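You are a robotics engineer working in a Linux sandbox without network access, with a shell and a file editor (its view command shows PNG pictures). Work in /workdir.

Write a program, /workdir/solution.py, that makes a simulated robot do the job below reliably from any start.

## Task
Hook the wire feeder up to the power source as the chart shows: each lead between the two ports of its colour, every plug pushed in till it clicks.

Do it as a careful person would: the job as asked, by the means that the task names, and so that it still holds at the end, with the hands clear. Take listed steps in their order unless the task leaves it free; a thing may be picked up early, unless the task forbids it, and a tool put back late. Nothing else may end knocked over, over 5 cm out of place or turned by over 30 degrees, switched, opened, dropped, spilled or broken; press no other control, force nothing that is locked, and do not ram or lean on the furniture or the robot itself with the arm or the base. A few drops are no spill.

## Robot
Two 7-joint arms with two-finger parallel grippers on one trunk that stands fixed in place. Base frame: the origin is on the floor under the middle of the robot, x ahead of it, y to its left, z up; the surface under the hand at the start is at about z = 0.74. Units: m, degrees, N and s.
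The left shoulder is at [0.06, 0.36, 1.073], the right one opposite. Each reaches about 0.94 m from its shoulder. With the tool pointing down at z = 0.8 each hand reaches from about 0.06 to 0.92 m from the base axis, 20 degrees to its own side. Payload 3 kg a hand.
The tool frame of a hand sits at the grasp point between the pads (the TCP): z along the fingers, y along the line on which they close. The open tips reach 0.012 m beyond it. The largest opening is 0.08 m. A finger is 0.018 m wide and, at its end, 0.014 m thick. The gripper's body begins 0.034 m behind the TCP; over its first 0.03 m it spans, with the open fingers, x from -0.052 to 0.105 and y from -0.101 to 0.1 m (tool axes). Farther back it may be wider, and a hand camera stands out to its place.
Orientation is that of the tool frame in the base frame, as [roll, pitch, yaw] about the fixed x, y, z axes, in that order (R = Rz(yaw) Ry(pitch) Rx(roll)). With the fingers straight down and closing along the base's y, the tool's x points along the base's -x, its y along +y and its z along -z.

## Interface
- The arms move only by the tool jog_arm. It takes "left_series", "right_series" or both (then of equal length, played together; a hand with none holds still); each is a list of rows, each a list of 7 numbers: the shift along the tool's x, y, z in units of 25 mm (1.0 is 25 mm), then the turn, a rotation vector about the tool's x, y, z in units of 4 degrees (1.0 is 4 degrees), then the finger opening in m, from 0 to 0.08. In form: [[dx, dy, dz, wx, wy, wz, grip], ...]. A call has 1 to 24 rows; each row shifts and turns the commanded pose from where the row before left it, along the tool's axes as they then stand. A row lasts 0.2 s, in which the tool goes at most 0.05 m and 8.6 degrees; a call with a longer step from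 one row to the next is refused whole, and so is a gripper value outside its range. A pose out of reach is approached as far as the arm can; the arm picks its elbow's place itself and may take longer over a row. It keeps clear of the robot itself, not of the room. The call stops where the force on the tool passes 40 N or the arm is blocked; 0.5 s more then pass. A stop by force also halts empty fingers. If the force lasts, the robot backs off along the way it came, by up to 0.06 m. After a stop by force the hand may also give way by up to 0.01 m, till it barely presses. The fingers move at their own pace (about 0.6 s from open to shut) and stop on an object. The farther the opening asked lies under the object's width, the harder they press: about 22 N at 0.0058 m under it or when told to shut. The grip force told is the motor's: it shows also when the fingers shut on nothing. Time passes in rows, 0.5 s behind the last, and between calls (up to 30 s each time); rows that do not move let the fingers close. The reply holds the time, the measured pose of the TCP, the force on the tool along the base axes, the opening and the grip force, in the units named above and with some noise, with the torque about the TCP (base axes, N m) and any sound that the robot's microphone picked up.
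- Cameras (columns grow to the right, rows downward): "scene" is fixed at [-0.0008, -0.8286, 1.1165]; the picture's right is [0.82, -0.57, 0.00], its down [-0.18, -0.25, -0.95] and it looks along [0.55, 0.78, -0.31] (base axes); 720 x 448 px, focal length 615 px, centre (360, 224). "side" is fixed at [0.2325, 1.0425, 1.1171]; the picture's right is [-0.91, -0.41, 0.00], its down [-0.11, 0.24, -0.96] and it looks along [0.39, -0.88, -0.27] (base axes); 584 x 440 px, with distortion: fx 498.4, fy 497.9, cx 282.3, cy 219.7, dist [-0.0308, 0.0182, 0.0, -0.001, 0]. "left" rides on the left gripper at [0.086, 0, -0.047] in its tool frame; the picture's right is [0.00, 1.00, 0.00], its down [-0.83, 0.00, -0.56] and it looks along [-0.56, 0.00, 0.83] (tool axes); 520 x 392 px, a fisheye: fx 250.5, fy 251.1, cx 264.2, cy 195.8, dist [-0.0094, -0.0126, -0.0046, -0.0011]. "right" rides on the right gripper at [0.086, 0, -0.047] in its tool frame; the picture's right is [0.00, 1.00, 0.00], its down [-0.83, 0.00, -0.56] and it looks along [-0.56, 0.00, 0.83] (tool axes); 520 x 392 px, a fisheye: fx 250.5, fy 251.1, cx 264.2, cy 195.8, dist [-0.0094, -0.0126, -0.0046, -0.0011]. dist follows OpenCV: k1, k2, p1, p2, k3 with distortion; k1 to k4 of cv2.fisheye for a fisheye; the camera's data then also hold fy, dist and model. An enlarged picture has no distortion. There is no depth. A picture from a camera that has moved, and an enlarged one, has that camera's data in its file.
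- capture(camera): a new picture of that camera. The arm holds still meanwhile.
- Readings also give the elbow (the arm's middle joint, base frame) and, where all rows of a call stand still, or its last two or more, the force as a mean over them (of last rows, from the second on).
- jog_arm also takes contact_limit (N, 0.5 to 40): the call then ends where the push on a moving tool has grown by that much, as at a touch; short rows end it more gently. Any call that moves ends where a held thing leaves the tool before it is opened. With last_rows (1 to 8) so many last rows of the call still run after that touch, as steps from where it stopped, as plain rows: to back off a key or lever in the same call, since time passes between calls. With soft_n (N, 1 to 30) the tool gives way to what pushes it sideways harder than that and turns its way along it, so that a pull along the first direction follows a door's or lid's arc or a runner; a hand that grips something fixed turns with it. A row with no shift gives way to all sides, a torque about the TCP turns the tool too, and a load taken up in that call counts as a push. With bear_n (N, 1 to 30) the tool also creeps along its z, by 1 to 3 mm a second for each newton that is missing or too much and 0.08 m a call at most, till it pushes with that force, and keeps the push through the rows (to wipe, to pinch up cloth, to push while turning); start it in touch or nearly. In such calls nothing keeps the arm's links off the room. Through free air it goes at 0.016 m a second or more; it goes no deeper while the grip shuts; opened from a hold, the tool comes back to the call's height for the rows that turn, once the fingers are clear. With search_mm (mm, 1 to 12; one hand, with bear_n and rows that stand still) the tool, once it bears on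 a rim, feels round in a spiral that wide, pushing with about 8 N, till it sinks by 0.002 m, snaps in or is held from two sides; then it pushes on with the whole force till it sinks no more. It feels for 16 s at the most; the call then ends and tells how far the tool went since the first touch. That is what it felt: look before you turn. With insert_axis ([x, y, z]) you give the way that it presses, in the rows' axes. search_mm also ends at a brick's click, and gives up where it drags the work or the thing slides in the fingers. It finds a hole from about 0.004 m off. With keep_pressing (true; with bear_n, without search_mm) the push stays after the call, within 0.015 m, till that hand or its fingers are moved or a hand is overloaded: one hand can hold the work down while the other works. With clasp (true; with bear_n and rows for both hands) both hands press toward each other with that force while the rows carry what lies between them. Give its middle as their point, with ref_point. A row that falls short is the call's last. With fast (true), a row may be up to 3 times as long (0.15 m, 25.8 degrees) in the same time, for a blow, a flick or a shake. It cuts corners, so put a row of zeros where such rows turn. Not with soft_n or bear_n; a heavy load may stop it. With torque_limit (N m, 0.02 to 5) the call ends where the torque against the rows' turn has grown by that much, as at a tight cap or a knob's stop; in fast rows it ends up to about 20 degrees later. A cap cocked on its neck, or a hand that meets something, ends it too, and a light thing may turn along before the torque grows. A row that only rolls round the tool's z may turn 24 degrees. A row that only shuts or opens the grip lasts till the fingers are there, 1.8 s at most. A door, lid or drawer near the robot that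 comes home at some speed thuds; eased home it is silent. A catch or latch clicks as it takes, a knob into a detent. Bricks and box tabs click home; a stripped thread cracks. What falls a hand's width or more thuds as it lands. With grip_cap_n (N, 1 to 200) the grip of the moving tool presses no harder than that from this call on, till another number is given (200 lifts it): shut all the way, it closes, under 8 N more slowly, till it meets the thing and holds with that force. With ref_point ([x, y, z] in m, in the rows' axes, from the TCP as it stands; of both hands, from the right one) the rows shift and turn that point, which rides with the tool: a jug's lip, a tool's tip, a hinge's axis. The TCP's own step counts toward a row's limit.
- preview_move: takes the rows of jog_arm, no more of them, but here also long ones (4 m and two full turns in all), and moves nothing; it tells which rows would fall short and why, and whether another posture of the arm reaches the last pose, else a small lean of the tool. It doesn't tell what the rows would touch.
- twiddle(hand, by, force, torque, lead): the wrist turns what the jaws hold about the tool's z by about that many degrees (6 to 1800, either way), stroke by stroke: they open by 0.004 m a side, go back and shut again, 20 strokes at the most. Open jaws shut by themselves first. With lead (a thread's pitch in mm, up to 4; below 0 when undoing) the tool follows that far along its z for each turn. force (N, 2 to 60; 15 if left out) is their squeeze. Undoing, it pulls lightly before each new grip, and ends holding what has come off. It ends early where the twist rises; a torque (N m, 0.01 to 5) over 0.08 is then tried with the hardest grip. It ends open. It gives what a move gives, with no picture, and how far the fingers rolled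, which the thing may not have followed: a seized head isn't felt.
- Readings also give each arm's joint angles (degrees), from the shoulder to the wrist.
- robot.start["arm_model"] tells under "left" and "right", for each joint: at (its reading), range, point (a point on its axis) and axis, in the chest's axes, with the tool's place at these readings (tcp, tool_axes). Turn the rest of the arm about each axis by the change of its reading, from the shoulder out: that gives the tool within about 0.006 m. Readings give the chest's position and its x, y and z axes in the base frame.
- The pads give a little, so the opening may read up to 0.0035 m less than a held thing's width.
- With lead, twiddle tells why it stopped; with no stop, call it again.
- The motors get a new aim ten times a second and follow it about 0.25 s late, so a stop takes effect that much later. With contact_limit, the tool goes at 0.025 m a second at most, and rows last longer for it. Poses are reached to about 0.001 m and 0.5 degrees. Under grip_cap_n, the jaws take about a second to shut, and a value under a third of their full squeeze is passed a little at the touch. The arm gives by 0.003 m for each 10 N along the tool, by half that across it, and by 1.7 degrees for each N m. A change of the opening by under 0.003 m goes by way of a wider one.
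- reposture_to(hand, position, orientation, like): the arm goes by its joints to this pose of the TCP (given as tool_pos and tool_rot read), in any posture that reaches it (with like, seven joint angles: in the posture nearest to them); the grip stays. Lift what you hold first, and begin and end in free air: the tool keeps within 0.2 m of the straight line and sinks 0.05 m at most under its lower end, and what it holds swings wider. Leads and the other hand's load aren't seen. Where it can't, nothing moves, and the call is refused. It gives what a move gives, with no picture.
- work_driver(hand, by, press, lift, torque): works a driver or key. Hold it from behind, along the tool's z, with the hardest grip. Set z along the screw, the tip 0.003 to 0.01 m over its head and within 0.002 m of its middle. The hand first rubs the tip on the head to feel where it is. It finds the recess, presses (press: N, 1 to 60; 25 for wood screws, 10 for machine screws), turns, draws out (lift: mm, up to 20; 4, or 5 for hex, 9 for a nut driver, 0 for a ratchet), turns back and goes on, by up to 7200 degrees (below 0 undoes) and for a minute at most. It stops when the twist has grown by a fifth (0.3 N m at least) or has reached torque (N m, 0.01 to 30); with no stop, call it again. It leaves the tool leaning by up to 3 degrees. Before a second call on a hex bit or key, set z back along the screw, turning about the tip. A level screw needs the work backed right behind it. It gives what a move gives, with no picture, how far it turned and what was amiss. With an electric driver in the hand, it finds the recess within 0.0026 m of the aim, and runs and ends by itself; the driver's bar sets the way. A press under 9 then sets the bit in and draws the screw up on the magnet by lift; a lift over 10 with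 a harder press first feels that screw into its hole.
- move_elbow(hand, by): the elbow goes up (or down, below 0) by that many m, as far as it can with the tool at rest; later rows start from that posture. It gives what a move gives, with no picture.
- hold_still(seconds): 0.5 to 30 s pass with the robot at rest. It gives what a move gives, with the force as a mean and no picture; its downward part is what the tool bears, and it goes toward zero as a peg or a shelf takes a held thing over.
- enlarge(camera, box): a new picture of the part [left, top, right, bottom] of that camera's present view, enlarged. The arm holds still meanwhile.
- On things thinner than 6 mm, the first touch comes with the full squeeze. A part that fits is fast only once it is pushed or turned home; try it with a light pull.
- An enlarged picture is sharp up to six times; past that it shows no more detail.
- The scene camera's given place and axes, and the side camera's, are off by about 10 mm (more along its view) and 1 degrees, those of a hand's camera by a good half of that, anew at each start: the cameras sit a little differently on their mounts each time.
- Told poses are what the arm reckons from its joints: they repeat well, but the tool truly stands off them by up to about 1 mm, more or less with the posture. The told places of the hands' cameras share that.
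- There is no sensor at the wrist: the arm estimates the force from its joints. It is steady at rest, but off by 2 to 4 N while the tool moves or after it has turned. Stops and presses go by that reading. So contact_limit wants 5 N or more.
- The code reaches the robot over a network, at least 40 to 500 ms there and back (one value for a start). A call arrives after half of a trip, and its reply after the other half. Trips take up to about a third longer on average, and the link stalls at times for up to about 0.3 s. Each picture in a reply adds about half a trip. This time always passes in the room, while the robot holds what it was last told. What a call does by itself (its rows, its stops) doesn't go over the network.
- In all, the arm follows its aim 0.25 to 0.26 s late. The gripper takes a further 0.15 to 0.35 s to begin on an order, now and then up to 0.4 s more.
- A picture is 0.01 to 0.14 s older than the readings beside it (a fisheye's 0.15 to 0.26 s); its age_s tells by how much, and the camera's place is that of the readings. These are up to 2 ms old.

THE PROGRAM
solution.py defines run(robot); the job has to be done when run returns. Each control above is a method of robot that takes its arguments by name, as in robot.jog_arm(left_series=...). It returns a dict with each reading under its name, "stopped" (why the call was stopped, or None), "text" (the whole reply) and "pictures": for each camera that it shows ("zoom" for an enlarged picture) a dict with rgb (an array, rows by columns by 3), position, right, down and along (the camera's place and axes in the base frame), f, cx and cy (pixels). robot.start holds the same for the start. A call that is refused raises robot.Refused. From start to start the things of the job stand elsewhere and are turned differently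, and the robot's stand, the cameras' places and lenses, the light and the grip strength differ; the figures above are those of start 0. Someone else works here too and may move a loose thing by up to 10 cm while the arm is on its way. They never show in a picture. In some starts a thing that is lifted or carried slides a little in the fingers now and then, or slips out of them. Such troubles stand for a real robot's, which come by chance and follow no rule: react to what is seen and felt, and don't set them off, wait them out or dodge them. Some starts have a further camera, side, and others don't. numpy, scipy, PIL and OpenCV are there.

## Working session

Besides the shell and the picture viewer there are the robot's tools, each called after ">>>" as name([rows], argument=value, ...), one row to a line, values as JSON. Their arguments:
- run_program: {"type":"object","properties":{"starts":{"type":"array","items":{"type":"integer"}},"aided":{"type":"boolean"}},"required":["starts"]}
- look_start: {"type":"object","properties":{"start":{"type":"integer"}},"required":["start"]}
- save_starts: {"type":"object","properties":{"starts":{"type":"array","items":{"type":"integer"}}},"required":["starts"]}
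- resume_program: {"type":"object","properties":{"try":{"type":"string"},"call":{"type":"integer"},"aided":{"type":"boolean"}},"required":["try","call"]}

Start 0 reads:
clock: 0.0
left_tool_pos: [0.5748, 0.1658, 1.0388]
left_tool_rot: [180.0, 0.0, 180.0]
left_contact_force: [0.0, 0.0, 0.0]
left_ft_torque: [0.0, 0.0, 0.0]
left_finger_gap: 0.0799
left_grip_force: 0.0
left_joint angles: [13.2, 2.3, 7.5, 120.7, -0.3, 57.0, 20.9]
left_elbow: [0.15, 0.328, 1.385]
right_tool_pos: [0.4953, -0.2545, 1.0409]
right_tool_rot: [180.0, 0.0, 180.0]
right_contact_force: [0.0, 0.0, 0.0]
right_ft_torque: [0.0, 0.0, 0.0]
right_finger_gap: 0.0799
right_grip_force: 0.1
right_joint angles: [5.6, -15.2, 7.8, 139.8, 2.5, 55.2, 11.7]
right_elbow: [0.055, -0.3491, 1.3989]
chest position: [-0.0001, -0.0001, 1.0729]
chest axes: [[1.0, -0.0002, 0.0], [0.0002, 1.0, 0.0], [0.0, 0.0, 1.0]]
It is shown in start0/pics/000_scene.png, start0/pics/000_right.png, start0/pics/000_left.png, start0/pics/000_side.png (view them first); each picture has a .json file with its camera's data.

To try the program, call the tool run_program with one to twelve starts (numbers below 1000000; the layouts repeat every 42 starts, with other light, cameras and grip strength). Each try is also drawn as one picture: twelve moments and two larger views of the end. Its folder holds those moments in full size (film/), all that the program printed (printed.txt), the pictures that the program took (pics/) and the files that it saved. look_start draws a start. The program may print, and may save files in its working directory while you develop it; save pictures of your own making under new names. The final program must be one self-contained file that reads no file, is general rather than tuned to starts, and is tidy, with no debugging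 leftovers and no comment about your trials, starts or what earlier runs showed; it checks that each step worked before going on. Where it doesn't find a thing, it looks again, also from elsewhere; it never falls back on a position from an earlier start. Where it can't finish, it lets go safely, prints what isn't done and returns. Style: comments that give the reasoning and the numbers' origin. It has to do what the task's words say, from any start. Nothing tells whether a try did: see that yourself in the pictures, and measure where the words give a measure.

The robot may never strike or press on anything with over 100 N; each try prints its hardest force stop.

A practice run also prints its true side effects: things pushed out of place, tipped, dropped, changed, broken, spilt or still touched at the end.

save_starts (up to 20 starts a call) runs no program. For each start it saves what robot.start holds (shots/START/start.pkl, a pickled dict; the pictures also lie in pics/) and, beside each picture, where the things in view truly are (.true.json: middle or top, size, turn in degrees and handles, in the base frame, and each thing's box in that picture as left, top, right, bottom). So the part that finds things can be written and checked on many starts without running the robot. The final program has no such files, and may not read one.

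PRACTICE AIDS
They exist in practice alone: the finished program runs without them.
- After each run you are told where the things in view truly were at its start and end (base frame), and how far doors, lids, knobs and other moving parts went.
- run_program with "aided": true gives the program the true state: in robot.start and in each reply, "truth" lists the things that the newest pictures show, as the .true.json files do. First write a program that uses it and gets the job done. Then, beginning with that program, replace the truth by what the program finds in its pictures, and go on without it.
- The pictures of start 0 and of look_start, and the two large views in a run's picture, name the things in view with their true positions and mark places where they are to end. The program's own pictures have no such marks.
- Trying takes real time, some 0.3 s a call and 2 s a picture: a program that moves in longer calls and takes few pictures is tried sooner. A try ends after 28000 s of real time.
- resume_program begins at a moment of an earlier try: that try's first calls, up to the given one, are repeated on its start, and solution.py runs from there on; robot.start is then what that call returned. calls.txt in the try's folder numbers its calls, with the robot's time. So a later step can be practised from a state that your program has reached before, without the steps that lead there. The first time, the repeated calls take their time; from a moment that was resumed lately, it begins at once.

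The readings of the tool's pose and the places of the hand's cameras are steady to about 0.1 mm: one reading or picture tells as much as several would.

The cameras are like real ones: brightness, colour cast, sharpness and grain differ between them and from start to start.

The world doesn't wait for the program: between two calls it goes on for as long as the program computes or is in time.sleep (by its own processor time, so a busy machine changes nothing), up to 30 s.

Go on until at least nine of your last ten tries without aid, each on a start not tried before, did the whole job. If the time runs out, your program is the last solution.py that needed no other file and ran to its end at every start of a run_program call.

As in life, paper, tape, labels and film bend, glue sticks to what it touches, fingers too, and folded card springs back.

```bash
cd /workdir; ls -laR . | head -50; cat start0/pics/*.json; nproc; free -g; python -c "import cv2, scipy, numpy; print(cv2.__version__, scipy.__version__, numpy.__version__)"
```

```text
.:
total 16
drwxr-xr-x  4 agent agent 4096 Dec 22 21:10 .
drwxr-xr-x 22 root  root  4096 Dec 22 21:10 ..
drwxr-xr-x  2 agent agent 4096 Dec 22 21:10 pics
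drwxr-xr-x  3 agent agent 4096 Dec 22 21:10 start0

./pics:
total 8
drwxr-xr-x 2 agent agent 4096 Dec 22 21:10 .
drwxr-xr-x 4 agent agent 4096 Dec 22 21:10 ..

./start0:
total 12
drwxr-xr-x 3 agent agent 4096 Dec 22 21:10 .
drwxr-xr-x 4 agent agent 4096 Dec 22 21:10 ..
drwxr-xr-x 2 agent agent 4096 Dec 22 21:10 pics

./start0/pics:
total 1472
drwxr-xr-x 2 agent agent   4096 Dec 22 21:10 .
drwxr-xr-x 3 agent agent   4096 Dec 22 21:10 ..
-rw-r--r-- 1 agent agent    271 Jan  1  1970 000_left.json
-rw-r--r-- 1 agent agent 255252 Jan  1  1970 000_left.png
-rw-r--r-- 1 agent agent    275 Jan  1  1970 000_right.json
-rw-r--r-- 1 agent agent 273227 Jan  1  1970 000_right.png
-rw-r--r-- 1 agent agent    200 Jan  1  1970 000_scene.json
-rw-r--r-- 1 agent agent 537523 Jan  1  1970 000_scene.png
-rw-r--r-- 1 agent agent    271 Jan  1  1970 000_side.json
-rw-r--r-- 1 agent agent 407518 Jan  1  1970 000_side.png
{"position": [0.4892, 0.166, 1.0873], "right": [0.001, 1.0, -0.0016], "down": [0.8278, 0.0001, 0.561], "along": [0.561, -0.0019, -0.8278], "f": 250.5, "cx": 264.2, "cy": 195.8, "fy": 251.1, "dist": [-0.0094, -0.0126, -0.0046, -0.0011], "model": "fisheye", "age_s": 0.236}{"position": [0.4102, -0.2542, 1.0889], "right": [0.001, 1.0, -0.001], "down": [0.8281, -0.0002, 0.5606], "along": [0.5606, -0.0015, -0.8281], "f": 250.5, "cx": 264.2, "cy": 195.8, "fy": 251.1, "dist": [-0.0094, -0.0126, -0.0046, -0.0011], "model": "fisheye", "age_s": 0.224}{"position": [-0.0008, -0.8286, 1.1165], "right": [0.8187, -0.5742, 0.0], "down": [-0.1782, -0.2541, -0.9506], "along": [0.5458, 0.7783, -0.3104], "f": 615.4, "cx": 360.0, "cy": 224.0, "age_s": 0.039}{"position": [0.2325, 1.0425, 1.1171], "right": [-0.9134, -0.4071, 0.0], "down": [-0.109, 0.2445, -0.9635], "along": [0.3923, -0.88, -0.2677],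 "f": 498.4, "cx": 282.3, "cy": 219.7, "fy": 497.9, "dist": [-0.0308, 0.0182, 0.0, -0.001, 0], "model": "radial", "age_s": 0.054}2
               total        used        free      shared  buff/cache   available
Mem:               3           0           3           0           0           3
Swap:              0           0           0
4.12.0 1.16.1 2.3.5
```

View /workdir/start0/pics/000_scene.png

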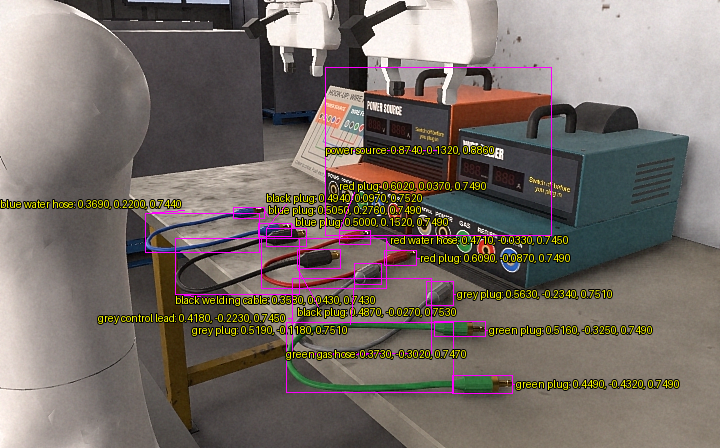

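View /workdir/start0/pics/000_right.png

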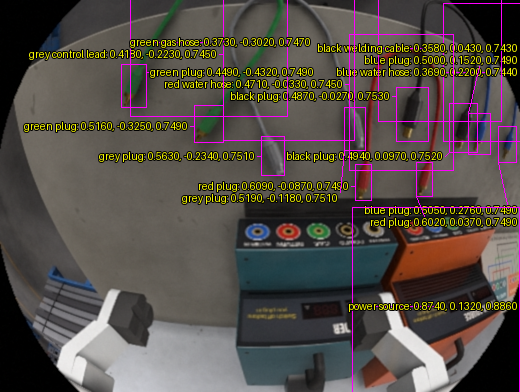

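View /workdir/start0/pics/000_left.png

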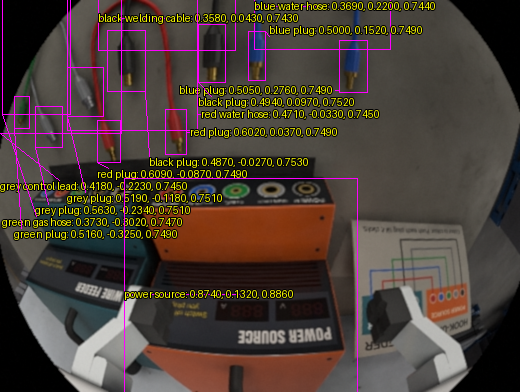

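View /workdir/start0/pics/000_side.png

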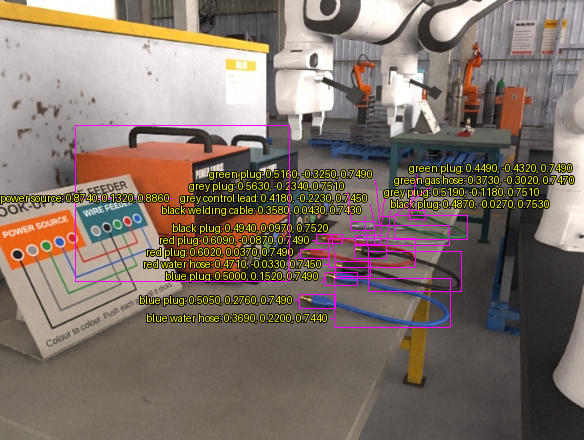

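>>> save_starts(starts=[0,1,2,3,4,5,6,7,8,9,10,11,12,13,14,15,16,17,18,19])

```text
shots/0: start.pkl, pics/000_scene.true.json, pics/000_right.true.json, pics/000_left.true.json, pics/000_side.true.json
shots/1: start.pkl, pics/000_scene.true.json, pics/000_right.true.json, pics/000_left.true.json, pics/000_side.true.json
shots/2: start.pkl, pics/000_scene.true.json, pics/000_right.true.json, pics/000_left.true.json, pics/000_side.true.json
shots/3: start.pkl, pics/000_scene.true.json, pics/000_right.true.json, pics/000_left.true.json, pics/000_side.true.json
shots/4: start.pkl, pics/000_scene.true.json, pics/000_right.true.json, pics/000_left.true.json, pics/000_side.true.json
shots/5: start.pkl, pics/000_scene.true.json, pics/000_right.true.json, pics/000_left.true.json, pics/000_side.true.json
shots/6: start.pkl, pics/000_scene.true.json, pics/000_right.true.json, pics/000_left.true.json, pics/000_side.true.json
shots/7: start.pkl, pics/000_scene.true.json, pics/000_right.true.json, pics/000_left.true.json, pics/000_side.true.json
shots/8: start.pkl, pics/000_scene.true.json, pics/000_right.true.json, pics/000_left.true.json, pics/000_side.true.json
shots/9: start.pkl, pics/000_scene.true.json, pics/000_right.true.json, pics/000_left.true.json, pics/000_side.true.json
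shots/10: start.pkl, pics/000_scene.true.json, pics/000_right.true.json, pics/000_left.true.json, pics/000_side.true.json
shots/11: start.pkl, pics/000_scene.true.json, pics/000_right.true.json, pics/000_left.true.json, pics/000_side.true.json
shots/12: start.pkl, pics/000_scene.true.json, pics/000_right.true.json, pics/000_left.true.json, pics/000_side.true.json
shots/13: start.pkl, pics/000_scene.true.json, pics/000_right.true.json, pics/000_left.true.json, pics/000_side.true.json
shots/14: start.pkl, pics/000_scene.true.json, pics/000_right.true.json, pics/000_left.true.json, pics/000_side.true.json
shots/15: start.pkl, pics/000_scene.true.json, pics/000_right.true.json, pics/000_left.true.json, pics/000_side.true.json
shots/16: start.pkl, pics/000_scene.true.json, pics/000_right.true.json, pics/000_left.true.json, pics/000_side.true.json
shots/17: start.pkl, pics/000_scene.true.json, pics/000_right.true.json, pics/000_left.true.json, pics/000_side.true.json
shots/18: start.pkl, pics/000_scene.true.json, pics/000_right.true.json, pics/000_left.true.json, pics/000_side.true.json
shots/19: start.pkl, pics/000_scene.true.json, pics/000_right.true.json, pics/000_left.true.json, pics/000_side.true.json
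```

```bash
cd /workdir; ls shots shots/0 shots/0/pics; cat shots/0/pics/*scene.true.json
```

```text
shots:
0
1
10
11
12
13
14
15
16
17
18
19
2
3
4
5
6
7
8
9

shots/0:
pics
start.pkl

shots/0/pics:
000_left.json
000_left.png
000_left.true.json
000_right.json
000_right.png
000_right.true.json
000_scene.json
000_scene.png
000_scene.true.json
000_side.json
000_side.png
000_side.true.json
{"time_s": 0.0, "things": [{"name": "blue water hose", "centre": [0.369, 0.22, 0.744], "corners": [[0.475, 0.277, 0.749], [0.31, 0.268, 0.741], [0.3, 0.184, 0.739], [0.469, 0.153, 0.749]], "top_z": 0.75, "box": [145, 213, 259, 252]}, {"name": "blue plug", "centre": [0.505, 0.276, 0.749], "size": [0.019, 0.019, 0.066], "yaw": -93.0, "tilt": 90, "foot_top_z": [0.74, 0.759], "box": [233, 207, 264, 218]}, {"name": "blue plug", "centre": [0.5, 0.152, 0.749], "size": [0.019, 0.019, 0.066], "yaw": -93.0, "tilt": 90, "foot_top_z": [0.74, 0.759], "box": [258, 223, 291, 236]}, {"name": "black welding cable", "centre": [0.358, 0.043, 0.743], "corners": [[0.46, 0.099, 0.752], [0.302, 0.09, 0.736], [0.295, 0.002, 0.732], [0.452, -0.025, 0.754]], "top_z": 0.755, "box": [175, 238, 299, 294]}, {"name": "black plug", "centre": [0.494, 0.097, 0.752], "size": [0.025, 0.024, 0.074], "yaw": -94.0, "tilt": 90, "foot_top_z": [0.74, 0.764], "box": [266, 228, 306, 246]}, {"name": "black plug", "centre": [0.487, -0.027, 0.753], "size": [0.025, 0.024, 0.074], "yaw": -93.0, "tilt": 88, "foot_top_z": [0.739, 0.766], "box": [297, 249, 340, 268]}, {"name": "red water hose", "centre": [0.471, -0.033, 0.745], "corners": [[0.578, -0.089, 0.749], [0.571, 0.035, 0.749], [0.409, 0.008, 0.744], [0.412, -0.082, 0.743]], "top_z": 0.75, "box": [261, 238, 386, 288]}, {"name": "red plug", "centre": [0.602, 0.037, 0.749], "size":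 [0.019, 0.019, 0.066], "yaw": -87.0, "tilt": 90, "foot_top_z": [0.74, 0.759], "box": [339, 230, 370, 244]}, {"name": "red plug", "centre": [0.609, -0.087, 0.749], "size": [0.019, 0.019, 0.066], "yaw": -87.0, "tilt": 90, "foot_top_z": [0.74, 0.759], "box": [384, 250, 416, 265]}, {"name": "grey control lead", "centre": [0.418, -0.223, 0.745], "corners": [[0.536, -0.244, 0.751], [0.492, -0.128, 0.751], [0.343, -0.208, 0.743], [0.379, -0.285, 0.743]], "top_z": 0.752, "box": [292, 278, 431, 353]}, {"name": "grey plug", "centre": [0.519, -0.118, 0.751], "size": [0.022, 0.021, 0.062], "yaw": -69.0, "tilt": 90, "foot_top_z": [0.74, 0.761], "box": [354, 263, 381, 284]}, {"name": "grey plug", "centre": [0.563, -0.234, 0.751], "size": [0.022, 0.021, 0.062], "yaw": -69.0, "tilt": 90, "foot_top_z": [0.74, 0.761], "box": [426, 281, 453, 305]}, {"name": "green gas hose", "centre": [0.373, -0.302, 0.747], "corners": [[0.492, -0.307, 0.749], [0.347, -0.228, 0.75], [0.298, -0.307, 0.742], [0.423, -0.415, 0.749]], "top_z": 0.75, "box": [286, 322, 453, 392]}, {"name": "green plug", "centre": [0.516, -0.325, 0.749], "size": [0.018, 0.018, 0.064], "yaw": -127.0, "tilt": 90, "foot_top_z": [0.74, 0.758], "box": [434, 321, 485, 336]}, {"name": "green plug", "centre": [0.449, -0.432, 0.749], "size": [0.018, 0.018, 0.064], "yaw": -122.0, "tilt": 90, "foot_top_z": [0.74, 0.758], "box": [452, 375, 512, 393]}, {"name": "power source", "centre": [0.874, 0.132, 0.886], "size": [0.264, 0.39, 0.293], "yaw": -88.0, "tilt": 0, "foot_top_z": [0.74, 1.033], "box": [325, 67, 551, 235]}]}
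```

```bash
cd /workdir; mkdir -p dev; cat > dev/mont.py <<'E'
import sys, cv2, numpy as np
def mont(ims, cols, out, scale=1.0, labels=None):
    ims=[cv2.imread(i) if isinstance(i,str) else i for i in ims]
    h=max(i.shape[0] for i in ims); w=max(i.shape[1] for i in ims)
    rows=(len(ims)+cols-1)//cols
    M=np.zeros((rows*h,cols*w,3),np.uint8)
    for k,i in enumerate(ims):
        y,x=k//cols*h,k%cols*w
        M[y:y+i.shape[0],x:x+i.shape[1]]=i
        if labels: cv2.putText(M,str(labels[k]),(x+4,y+20),0,0.6,(0,255,255),2)
    if scale!=1: M=cv2.resize(M,None,fx=scale,fy=scale,interpolation=cv2.INTER_AREA if scale<1 else cv2.INTER_CUBIC)
    cv2.imwrite(out,M)
if __name__=='__main__':
    mont(sys.argv[4:],int(sys.argv[2]),sys.argv[1],float(sys.argv[3]),[('/'.join(a.split('/')[-3:])).replace('/pics','') for a in sys.argv[4:]])
E
python dev/mont.py /tmp/m1.png 3 0.9 shots/{0,1,2,3,4,5,6,7,8}/pics/000_scene.png
python - <<'E'
import pickle
s=pickle.load(open('shots/0/start.pkl','rb'))
for k,v in s.items():
    if k=='pictures':
        for c,p in v.items(): print(c,{a:(b if a!='rgb' else b.shape) for a,b in p.items()})
    else: print(k,':',v)
E
```

```text
stopped : None
text : clock: 0.0
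left_tool_pos: [0.5748, 0.1658, 1.0388]
left_tool_rot: [180.0, 0.0, 180.0]
left_contact_force: [0.0, 0.0, 0.0]
left_ft_torque: [0.0, 0.0, 0.0]
left_finger_gap: 0.0799
left_grip_force: 0.0
left_joint angles: [13.2, 2.3, 7.5, 120.7, -0.3, 57.0, 20.9]
left_elbow: [0.15, 0.328, 1.385]
right_tool_pos: [0.4953, -0.2545, 1.0409]
right_tool_rot: [180.0, 0.0, 180.0]
right_contact_force: [0.0, 0.0, 0.0]
right_ft_torque: [0.0, 0.0, 0.0]
right_finger_gap: 0.0799
right_grip_force: 0.1
right_joint angles: [5.6, -15.2, 7.8, 139.8, 2.5, 55.2, 11.7]
right_elbow: [0.055, -0.3491, 1.3989]
chest position: [-0.0001, -0.0001, 1.0729]
chest axes: [[1.0, -0.0002, 0.0], [0.0002, 1.0, 0.0], [0.0, 0.0, 1.0]]
clock : 0.0
left_tool_pos : [0.5748, 0.1658, 1.0388]
left_tool_rot : [180.0, 0.0, 180.0]
left_contact_force : [0.0, 0.0, 0.0]
left_ft_torque : [0.0, 0.0, 0.0]
left_finger_gap : 0.0799
left_grip_force : 0.0
left_joint angles : [13.2, 2.3, 7.5, 120.7, -0.3, 57.0, 20.9]
left_elbow : [0.15, 0.328, 1.385]
right_tool_pos : [0.4953, -0.2545, 1.0409]
right_tool_rot : [180.0, 0.0, 180.0]
right_contact_force : [0.0, 0.0, 0.0]
right_ft_torque : [0.0, 0.0, 0.0]
right_finger_gap : 0.0799
right_grip_force : 0.1
right_joint angles : [5.6, -15.2, 7.8, 139.8, 2.5, 55.2, 11.7]
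right_elbow : [0.055, -0.3491, 1.3989]
chest position : [-0.0001, -0.0001, 1.0729]
chest axes : [[1.0, -0.0002, 0.0], [0.0002, 1.0, 0.0], [0.0, 0.0, 1.0]]
scene {'position': array([-8.0000e-04, -8.2860e-01,  1.1165e+00]), 'right': array([ 0.8187, -0.5742,  0.    ]), 'down': array([-0.1782, -0.2541, -0.9506]), 'along': array([ 0.5458,  0.7783, -0.3104]), 'f': 615.4, 'cx': 360.0, 'cy': 224.0, 'age_s': 0.039, 'rgb': (448, 720, 3)}
right {'position': array([ 0.4102, -0.2542,  1.0889]), 'right': array([ 0.001,  1.   , -0.001]), 'down': array([ 8.281e-01, -2.000e-04,  5.606e-01]), 'along': array([ 0.5606, -0.0015, -0.8281]), 'f': 250.5, 'cx': 264.2, 'cy': 195.8, 'fy': 251.1, 'dist': array([-0.0094, -0.0126, -0.0046, -0.0011]), 'model': 'fisheye', 'age_s': 0.224, 'rgb': (392, 520, 3)}
left {'position': array([0.4892, 0.166 , 1.0873]), 'right': array([ 0.001 ,  1.    , -0.0016]), 'down': array([8.278e-01, 1.000e-04, 5.610e-01]), 'along': array([ 0.561 , -0.0019, -0.8278]), 'f': 250.5, 'cx': 264.2, 'cy': 195.8, 'fy': 251.1, 'dist': array([-0.0094, -0.0126, -0.0046, -0.0011]), 'model': 'fisheye', 'age_s': 0.236, 'rgb': (392, 520, 3)}
side {'position': array([0.2325, 1.0425, 1.1171]), 'right': array([-0.9134, -0.4071,  0.    ]), 'down': array([-0.109 ,  0.2445, -0.9635]), 'along': array([ 0.3923, -0.88  , -0.2677]), 'f': 498.4, 'cx': 282.3, 'cy': 219.7, 'fy': 497.9, 'dist': array([-0.0308,  0.0182,  0.    , -0.001 ,  0.    ]), 'model': 'radial', 'age_s': 0.054, 'rgb': (440, 584, 3)}
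arm_model : {'left': {'at': [13.23, 2.31, 7.5, 120.69, -0.33, 57.0, 20.9], 'range': [[-164.0, 164.0], [-99.0, 99.0], [-164.0, 164.0], [6.0, 174.0], [-164.0, 164.0], [-33.0, 179.0], [-209.0, 119.0]], 'point': [[0.06, 0.36, 0.0], [0.06, 0.36, 0.0], [0.0724, 0.3571, 0.3157], [0.1495, 0.3279, 0.3125], [0.4925, 0.1974, 0.1727], [0.4925, 0.1974, 0.1727], [0.5748, 0.1659, 0.0657]], 'axis': [[0.0, 0.0, -1.0], [0.2288, 0.9735, 0.0], [-0.0392, 0.0092, -0.9992], [0.3538, 0.9353, -0.0053], [-0.7836, 0.2995, 0.5443], [0.3568, 0.9342, -0.0004], [-0.0002, 0.0005, 1.0]], 'slides': [False, False, False, False, False, False, False], 'tcp': [0.5748, 0.1659, -0.0343], 'tool_axes': [[-1.0, 0.0, -0.0002], [0.0, 1.0, -0.0005], [0.0002, -0.0005, -1.0]]}, 'right': {'at': [5.58, -15.15, 7.8, 139.83, 2.48, 55.22, 11.7], 'range': [[-164.0, 164.0], [-99.0, 99.0], [-164.0, 164.0], [6.0, 174.0], [-164.0, 164.0], [-33.0, 179.0], [-209.0, 119.0]], 'point': [[0.06, -0.36, 0.0], [0.06, -0.36, 0.0], [-0.0222, -0.368, 0.305], [0.0552, -0.3492, 0.3264], [0.4094, -0.2722, 0.175], [0.4094, -0.2722, 0.175], [0.4955, -0.2544, 0.0679]], 'axis': [[0.0, 0.0, 1.0], [-0.0972, 0.9953, 0.0], [-0.2602, -0.0254, 0.9652], [-0.2267, 0.9733, -0.0355], [0.8042, 0.1665, -0.5706], [-0.2027, 0.9792, 0.0001], [-0.0002, 0.0001, -1.0]], 'slides': [False, False, False, False, False, False, False], 'tcp': [0.4955, -0.2544, -0.0321], 'tool_axes': [[-1.0, 0.0, 0.0002], [0.0, 1.0, 0.0001], [-0.0002, 0.0001, -1.0]]}}
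```

View /tmp/m1.png

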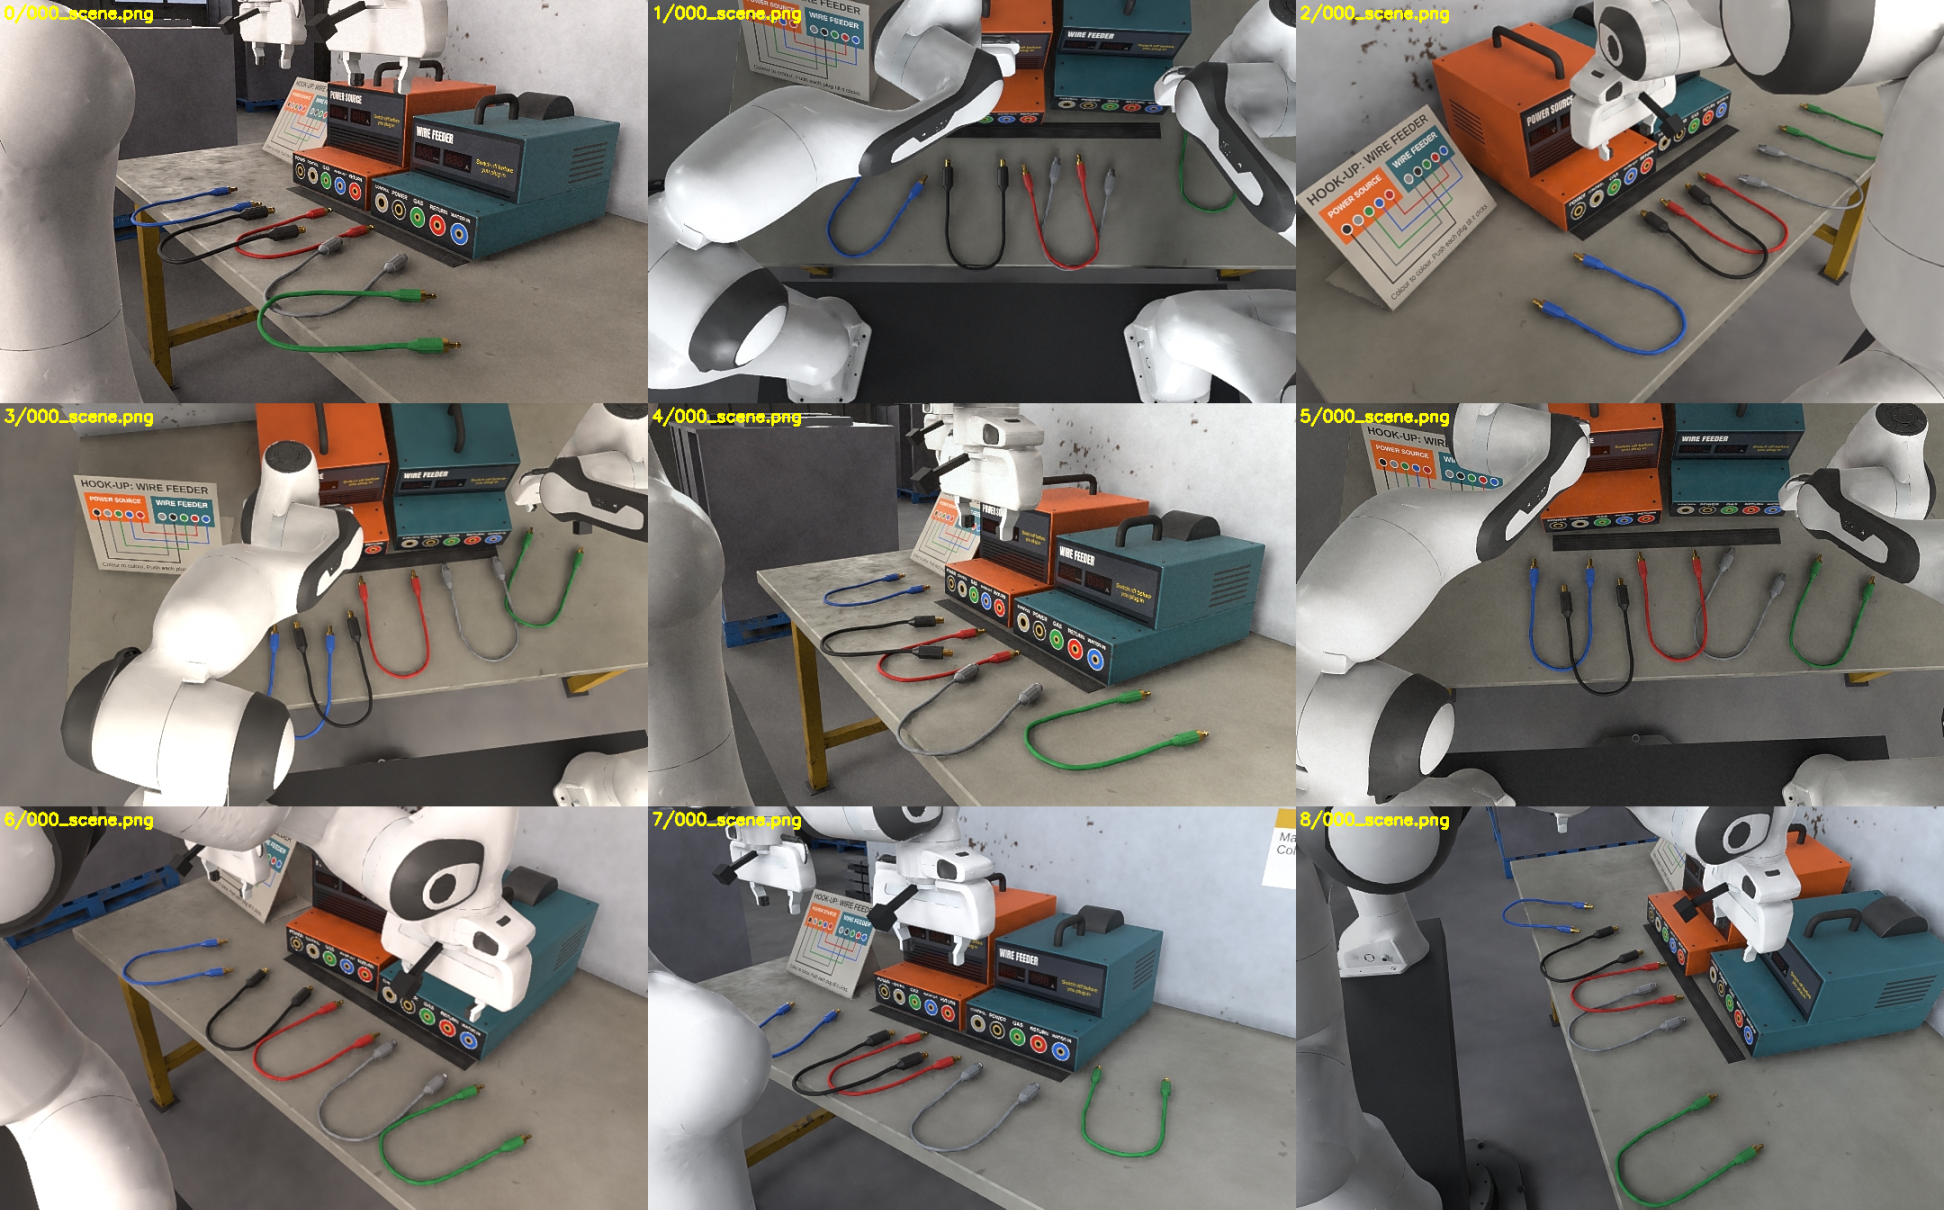

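```bash
cd /workdir; cat > dev/truth.py <<'E'
import json,glob,pickle,sys
def things(s):
    T={}
    for f in glob.glob(f'shots/{s}/pics/*.true.json'):
        for t in json.load(open(f))['things']:
            t.pop('box',None); T[(t['name'],tuple(t.get('centre',t.get('top',[]))))]=t
    return [T[k] for k in sorted(T)]
if __name__=='__main__':
  for s in map(int,sys.argv[1:]):
    st=pickle.load(open(f'shots/{s}/start.pkl','rb'))
    T=things(s)
    print(s,'chest',st['chest position'],'sh',st['arm_model']['left']['point'][0],'L',st['left_tool_pos'],st['left_tool_rot'],'R',st['right_tool_pos'], 'cam',st['pictures']['left']['f'],st['pictures']['left'].get('model'),st['pictures']['left']['rgb'].shape)
    print('   ',' '.join(f"{t['name'][:3]}({t['centre'][0]:.2f},{t['centre'][1]:.2f},{t['yaw']+90:.0f}{'' if t['tilt']==90 else ',t%d'%t['tilt']})" for t in T if 'plug' in t['name']))
    print('   ',[(t['name'],t['centre'],t.get('size'),t.get('yaw'),t.get('foot_top_z')) for t in T if 'plug' not in t['name'] and 'corners' not in t])
E
python dev/truth.py $(seq 0 19); python dev/mont.py /tmp/m1.png 4 0.9 shots/{1,2,3,4,5,6}/pics/000_{right,left}.png
```

```text
0 chest [-0.0001, -0.0001, 1.0729] sh [0.06, 0.36, 0.0] L [0.5748, 0.1658, 1.0388] [180.0, 0.0, 180.0] R [0.4953, -0.2545, 1.0409] cam 250.5 fisheye (392, 520, 3)
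    bla(0.49,-0.03,-3,t88) bla(0.49,0.10,-4) blu(0.50,0.15,-3) blu(0.51,0.28,-3) gre(0.45,-0.43,-32) gre(0.52,-0.33,-37) gre(0.52,-0.12,21) gre(0.56,-0.23,21) red(0.60,0.04,3) red(0.61,-0.09,3)
    [('power source', [0.874, 0.132, 0.886], [0.264, 0.39, 0.293], -88.0, [0.74, 1.033])]
1 chest [-0.0001, 0.0001, 1.0728] sh [0.06, 0.36, 0.0] L [0.4779, 0.0832, 1.0697] [-180.0, -0.1, -179.9] R [0.4273, -0.345, 1.0686] cam 250.5 fisheye (392, 520, 3)
    bla(0.40,0.11,0) bla(0.40,-0.01,0) blu(0.38,0.18,-33) blu(0.44,0.28,-33) gre(0.52,-0.56,-10) gre(0.55,-0.44,-10) gre(0.39,-0.25,-12) gre(0.41,-0.13,-11) red(0.40,-0.07,13) red(0.42,-0.19,6)
    [('power source', [0.719, 0.029, 0.886], [0.264, 0.39, 0.293], -90.0, [0.74, 1.033])]
2 chest [-0.0001, 0.0002, 1.0733] sh [0.06, 0.36, 0.0] L [0.58, 0.1351, 0.982] [-180.0, 0.0, -180.0] R [0.6205, -0.2924, 1.0285] cam 250.5 fisheye (392, 520, 3)
    bla(0.56,-0.06,-10) bla(0.58,0.06,-4) blu(0.57,0.34,14) blu(0.59,0.22,14) gre(0.55,-0.40,7) gre(0.57,-0.52,7) gre(0.51,-0.17,15) gre(0.54,-0.29,15) red(0.58,-0.12,1) red(0.58,0.00,-2)
    [('power source', [0.875, 0.069, 0.886], [0.264, 0.39, 0.293], -90.0, [0.74, 1.033])]
3 chest [0.0, -0.0002, 1.0729] sh [0.06, 0.36, 0.0] L [0.5637, 0.1947, 0.9732] [180.0, 0.0, -180.0] R [0.5959, -0.3247, 0.9736] cam 250.5 fisheye (392, 520, 3)
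    bla(0.45,0.21,7) bla(0.46,0.09,5) blu(0.44,0.14,-8) blu(0.45,0.27,-8) gre(0.57,-0.46,-32) gre(0.63,-0.36,-31) gre(0.56,-0.14,4) gre(0.56,-0.27,6,t89) red(0.55,0.06,1) red(0.55,-0.07,1)
    [('power source', [0.825, 0.119, 0.886], [0.264, 0.39, 0.293], -90.0, [0.74, 1.033])]
4 chest [0.0, 0.0002, 1.0732] sh [0.06, 0.36, 0.0] L [0.6759, 0.1371, 1.0531] [-180.0, 0.0, 180.0] R [0.4867, -0.2594, 1.023] cam 250.5 fisheye (392, 520, 3)
    bla(0.50,-0.08,-36,t89) bla(0.56,0.06,-24) blu(0.64,0.40,4) blu(0.65,0.27,4) gre(0.67,-0.51,-11) gre(0.69,-0.39,-11) gre(0.51,-0.18,23) gre(0.55,-0.30,23) red(0.60,-0.16,-1) red(0.61,-0.03,-8)
    [('power source', [0.883, 0.079, 0.886], [0.264, 0.39, 0.293], -90.0, [0.74, 1.033])]
5 chest [-0.0001, -0.0, 1.0728] sh [0.06, 0.36, 0.0] L [0.6253, 0.1896, 1.0646] [-179.9, 0.0, 180.0] R [0.5626, -0.3408, 0.9808] cam 250.5 fisheye (392, 520, 3)
    bla(0.47,0.16,5) bla(0.48,0.04,5) blu(0.54,0.11,-2) blu(0.54,0.23,-2) gre(0.48,-0.51,-27) gre(0.54,-0.40,-27) gre(0.49,-0.31,-31) gre(0.56,-0.20,-31) red(0.55,-0.13,4) red(0.55,-0.01,6)
    [('power source', [0.839, 0.085, 0.886], [0.264, 0.39, 0.293], -87.0, [0.74, 1.033])]
6 chest [0.0, 0.0, 1.0729] sh [0.06, 0.36, 0.0] L [0.5201, 0.0199, 1.036] [180.0, 0.1, 180.0] R [0.5123, -0.4569, 1.0508] cam 250.5 fisheye (392, 520, 3)
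    bla(0.60,0.07,13) bla(0.62,-0.06,13) blu(0.55,0.15,-31) blu(0.61,0.25,-31) gre(0.61,-0.58,-19) gre(0.65,-0.47,-19) gre(0.62,-0.41,-2) gre(0.62,-0.29,-2) red(0.62,-0.24,-10) red(0.64,-0.12,-10)
    []
7 chest [-0.0001, -0.0, 1.0728] sh [0.06, 0.36, 0.0] L [0.48, 0.0691, 1.0424] [180.0, 0.0, -180.0] R [0.468, -0.3196, 1.0366] cam 250.5 fisheye (392, 520, 3)
    bla(0.57,-0.17,-11) bla(0.60,-0.05,-6) blu(0.57,0.23,19) blu(0.61,0.12,19) gre(0.75,-0.48,18) gre(0.79,-0.59,18) gre(0.61,-0.29,2) gre(0.61,-0.41,2) red(0.61,-0.23,-15) red(0.65,-0.11,-15)
    []
8 chest [-0.0, -0.0, 1.073] sh [0.06, 0.36, 0.0] L [0.4815, 0.2786, 1.0697] [180.0, 0.0, 179.9] R [0.6662, -0.2047, 1.0424] cam 250.5 fisheye (392, 520, 3)
    bla(0.58,0.27,14) bla(0.61,0.15,14) blu(0.49,0.32,-32) blu(0.56,0.42,-32) gre(0.61,-0.30,13) gre(0.63,-0.42,13) gre(0.61,0.02,9) gre(0.63,-0.10,9) red(0.65,-0.02,-4) red(0.66,0.10,-4)
    [('wire feeder', [0.947, -0.123, 0.866], [0.264, 0.39, 0.253], -94.0, [0.74, 0.993])]
9 chest [-0.0, 0.0, 1.0729] sh [0.06, 0.36, 0.0] L [0.6727, 0.1543, 1.0537] [180.0, 0.0, 180.0] R [0.5466, -0.3712, 1.0097] cam 250.5 fisheye (392, 520, 3)
    bla(0.44,0.03,-3) bla(0.45,0.16,-3) blu(0.41,0.23,11) blu(0.43,0.10,11) gre(0.42,-0.25,2) gre(0.42,-0.37,2) gre(0.47,-0.20,-6) gre(0.49,-0.07,-6) red(0.51,-0.02,4) red(0.51,-0.14,2)
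    [('power source', [0.796, 0.081, 0.886], [0.264, 0.39, 0.293], -87.0, [0.74, 1.033])]
10 chest [-0.0001, 0.0001, 1.0728] sh [0.06, 0.36, 0.0] L [0.5024, 0.1662, 0.9759] [-179.9, 0.0, -179.8] R [0.5745, -0.297, 1.0134] cam 250.5 fisheye (392, 520, 3)
    bla(0.52,0.03,-24) bla(0.57,0.15,-19) blu(0.58,0.38,25) blu(0.64,0.27,20) gre(0.52,-0.39,11) gre(0.54,-0.51,11) gre(0.53,-0.30,-10) gre(0.55,-0.18,-10) red(0.61,-0.13,0) red(0.61,-0.01,0)
    [('wire feeder', [0.864, -0.22, 0.866], [0.264, 0.39, 0.253], -93.0, [0.74, 0.993])]
11 chest [-0.0002, -0.0001, 1.0732] sh [0.06, 0.36, 0.0] L [0.5847, 0.1867, 1.0708] [-179.9, 0.1, -180.0] R [0.5328, -0.3311, 1.0634] cam 250.5 fisheye (392, 520, 3)
    bla(0.43,0.04,-8) bla(0.45,0.16,-8) blu(0.42,0.23,-19) blu(0.46,0.35,-19) gre(0.60,-0.40,38) gre(0.68,-0.49,38) gre(0.43,-0.05,-3) gre(0.43,-0.17,3) red(0.51,-0.13,0) red(0.51,-0.01,0)
    [('power source', [0.791, 0.08, 0.886], [0.264, 0.39, 0.293], -88.0, [0.74, 1.033])]
12 chest [-0.0001, -0.0001, 1.073] sh [0.06, 0.36, 0.0] L [0.543, 0.1301, 1.058] [180.0, 0.0, 180.0] R [0.4219, -0.3505, 0.9797] cam 250.5 fisheye (392, 520, 3)
    bla(0.44,-0.01,-21) bla(0.48,0.11,-21) blu(0.58,0.34,6) blu(0.59,0.22,6) gre(0.53,-0.42,-1) gre(0.54,-0.29,-1) gre(0.51,-0.35,-4) gre(0.52,-0.23,-4) red(0.55,-0.16,0) red(0.55,-0.04,0)
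    [('power source', [0.825, 0.019, 0.886], [0.264, 0.39, 0.293], -90.0, [0.74, 1.033])]
13 chest [0.0, 0.0, 1.0731] sh [0.06, 0.36, 0.0] L [0.5916, 0.2439, 1.0091] [-180.0, 0.0, -180.0] R [0.5615, -0.3254, 0.9917] cam 250.5 fisheye (392, 520, 3)
    bla(0.48,0.00,-1) bla(0.48,0.12,-2) blu(0.48,0.42,17) blu(0.52,0.30,17) gre(0.53,-0.46,-30) gre(0.59,-0.36,-30) gre(0.43,-0.25,-17) gre(0.47,-0.13,-10) red(0.48,0.04,4) red(0.49,-0.08,0)
    [('power source', [0.786, 0.123, 0.886], [0.264, 0.39, 0.293], -89.0, [0.74, 1.033])]
14 chest [-0.0001, 0.0, 1.0728] sh [0.06, 0.36, 0.0] L [0.5358, 0.2728, 1.0069] [-180.0, 0.0, 180.0] R [0.5496, -0.2587, 1.0773] cam 250.5 fisheye (392, 520, 3)
    bla(0.49,0.05,-16,t89) bla(0.52,0.17,-16) blu(0.56,0.32,-6) blu(0.57,0.45,-6) gre(0.51,-0.28,0) gre(0.51,-0.15,0) gre(0.53,-0.07,1) gre(0.53,-0.20,1) red(0.57,0.11,11) red(0.59,-0.02,11)
    [('hook-up chart', [0.755, 0.536, 0.847], [0.3, 0.163, 0.213], -87.0, [0.74, 0.953])]
15 chest [-0.0, 0.0002, 1.073] sh [0.06, 0.36, 0.0] L [0.5933, 0.3564, 0.9874] [179.9, 0.0, 179.8] R [0.5575, -0.1628, 0.99] cam 250.5 fisheye (392, 520, 3)
    bla(0.39,0.14,-32) bla(0.46,0.24,-32) blu(0.47,0.37,-29) blu(0.53,0.48,-29) gre(0.41,-0.28,9) gre(0.42,-0.40,9) gre(0.40,0.00,29) gre(0.46,-0.11,29) red(0.51,0.12,4) red(0.51,-0.00,4)
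    [('hook-up chart', [0.724, 0.53, 0.847], [0.3, 0.163, 0.213], -97.0, [0.74, 0.953])]
16 chest [0.0002, -0.0001, 1.0731] sh [0.06, 0.36, 0.0] L [0.4557, 0.283, 1.0736] [180.0, 0.0, 180.0] R [0.642, -0.2244, 1.0634] cam 250.5 fisheye (392, 520, 3)
    bla(0.42,0.27,8) bla(0.44,0.15,8) blu(0.52,0.48,25) blu(0.57,0.37,25) gre(0.46,-0.31,22) gre(0.50,-0.43,22) gre(0.36,-0.08,-15) gre(0.39,0.04,-13) red(0.44,0.10,5) red(0.46,-0.03,6)
    [('wire feeder', [0.733, -0.112, 0.866], [0.264, 0.39, 0.253], -91.0, [0.74, 0.993])]
17 chest [0.0, -0.0001, 1.073] sh [0.06, 0.36, 0.0] L [0.5425, 0.1723, 1.006] [180.0, 0.0, -180.0] R [0.5409, -0.3136, 0.9896] cam 250.5 fisheye (392, 520, 3)
    bla(0.44,0.05,13) bla(0.47,-0.07,11,t89) blu(0.44,0.21,-17) blu(0.47,0.33,-17) gre(0.49,-0.40,36) gre(0.56,-0.49,36) gre(0.47,-0.19,24) gre(0.52,-0.30,24) red(0.56,-0.12,-1) red(0.56,0.01,-1)
    [('power source', [0.834, 0.093, 0.886], [0.264, 0.39, 0.293], -85.0, [0.74, 1.033])]
18 chest [0.0001, 0.0001, 1.073] sh [0.06, 0.36, 0.0] L [0.4795, 0.0738, 1.0116] [180.0, 0.0, -180.0] R [0.5483, -0.4215, 1.0456] cam 250.5 fisheye (392, 520, 3)
    bla(0.53,-0.05,-4) bla(0.54,0.07,-3) blu(0.56,0.13,5) blu(0.58,0.00,7) gre(0.49,-0.45,27) gre(0.55,-0.56,27) gre(0.54,-0.27,7) gre(0.56,-0.40,7) red(0.59,-0.10,9) red(0.61,-0.23,9)
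    [('wire feeder', [0.864, -0.321, 0.866], [0.264, 0.39, 0.253], -92.0, [0.74, 0.993])]
19 chest [-0.0, 0.0, 1.0729] sh [0.06, 0.36, 0.0] L [0.5037, 0.1097, 0.9864] [-180.0, 0.0, 180.0] R [0.4254, -0.3095, 1.006] cam 250.5 fisheye (392, 520, 3)
    bla(0.47,-0.01,-32) bla(0.54,0.09,-32) blu(0.50,0.29,16) blu(0.52,0.17,18,t88) gre(0.51,-0.43,-30) gre(0.57,-0.32,-28) gre(0.53,-0.12,8) gre(0.55,-0.24,8,t88) red(0.58,-0.17,-4) red(0.59,-0.05,-4)
    [('power source', [0.875, 0.019, 0.886], [0.264, 0.39, 0.293], -90.0, [0.74, 1.033])]
```

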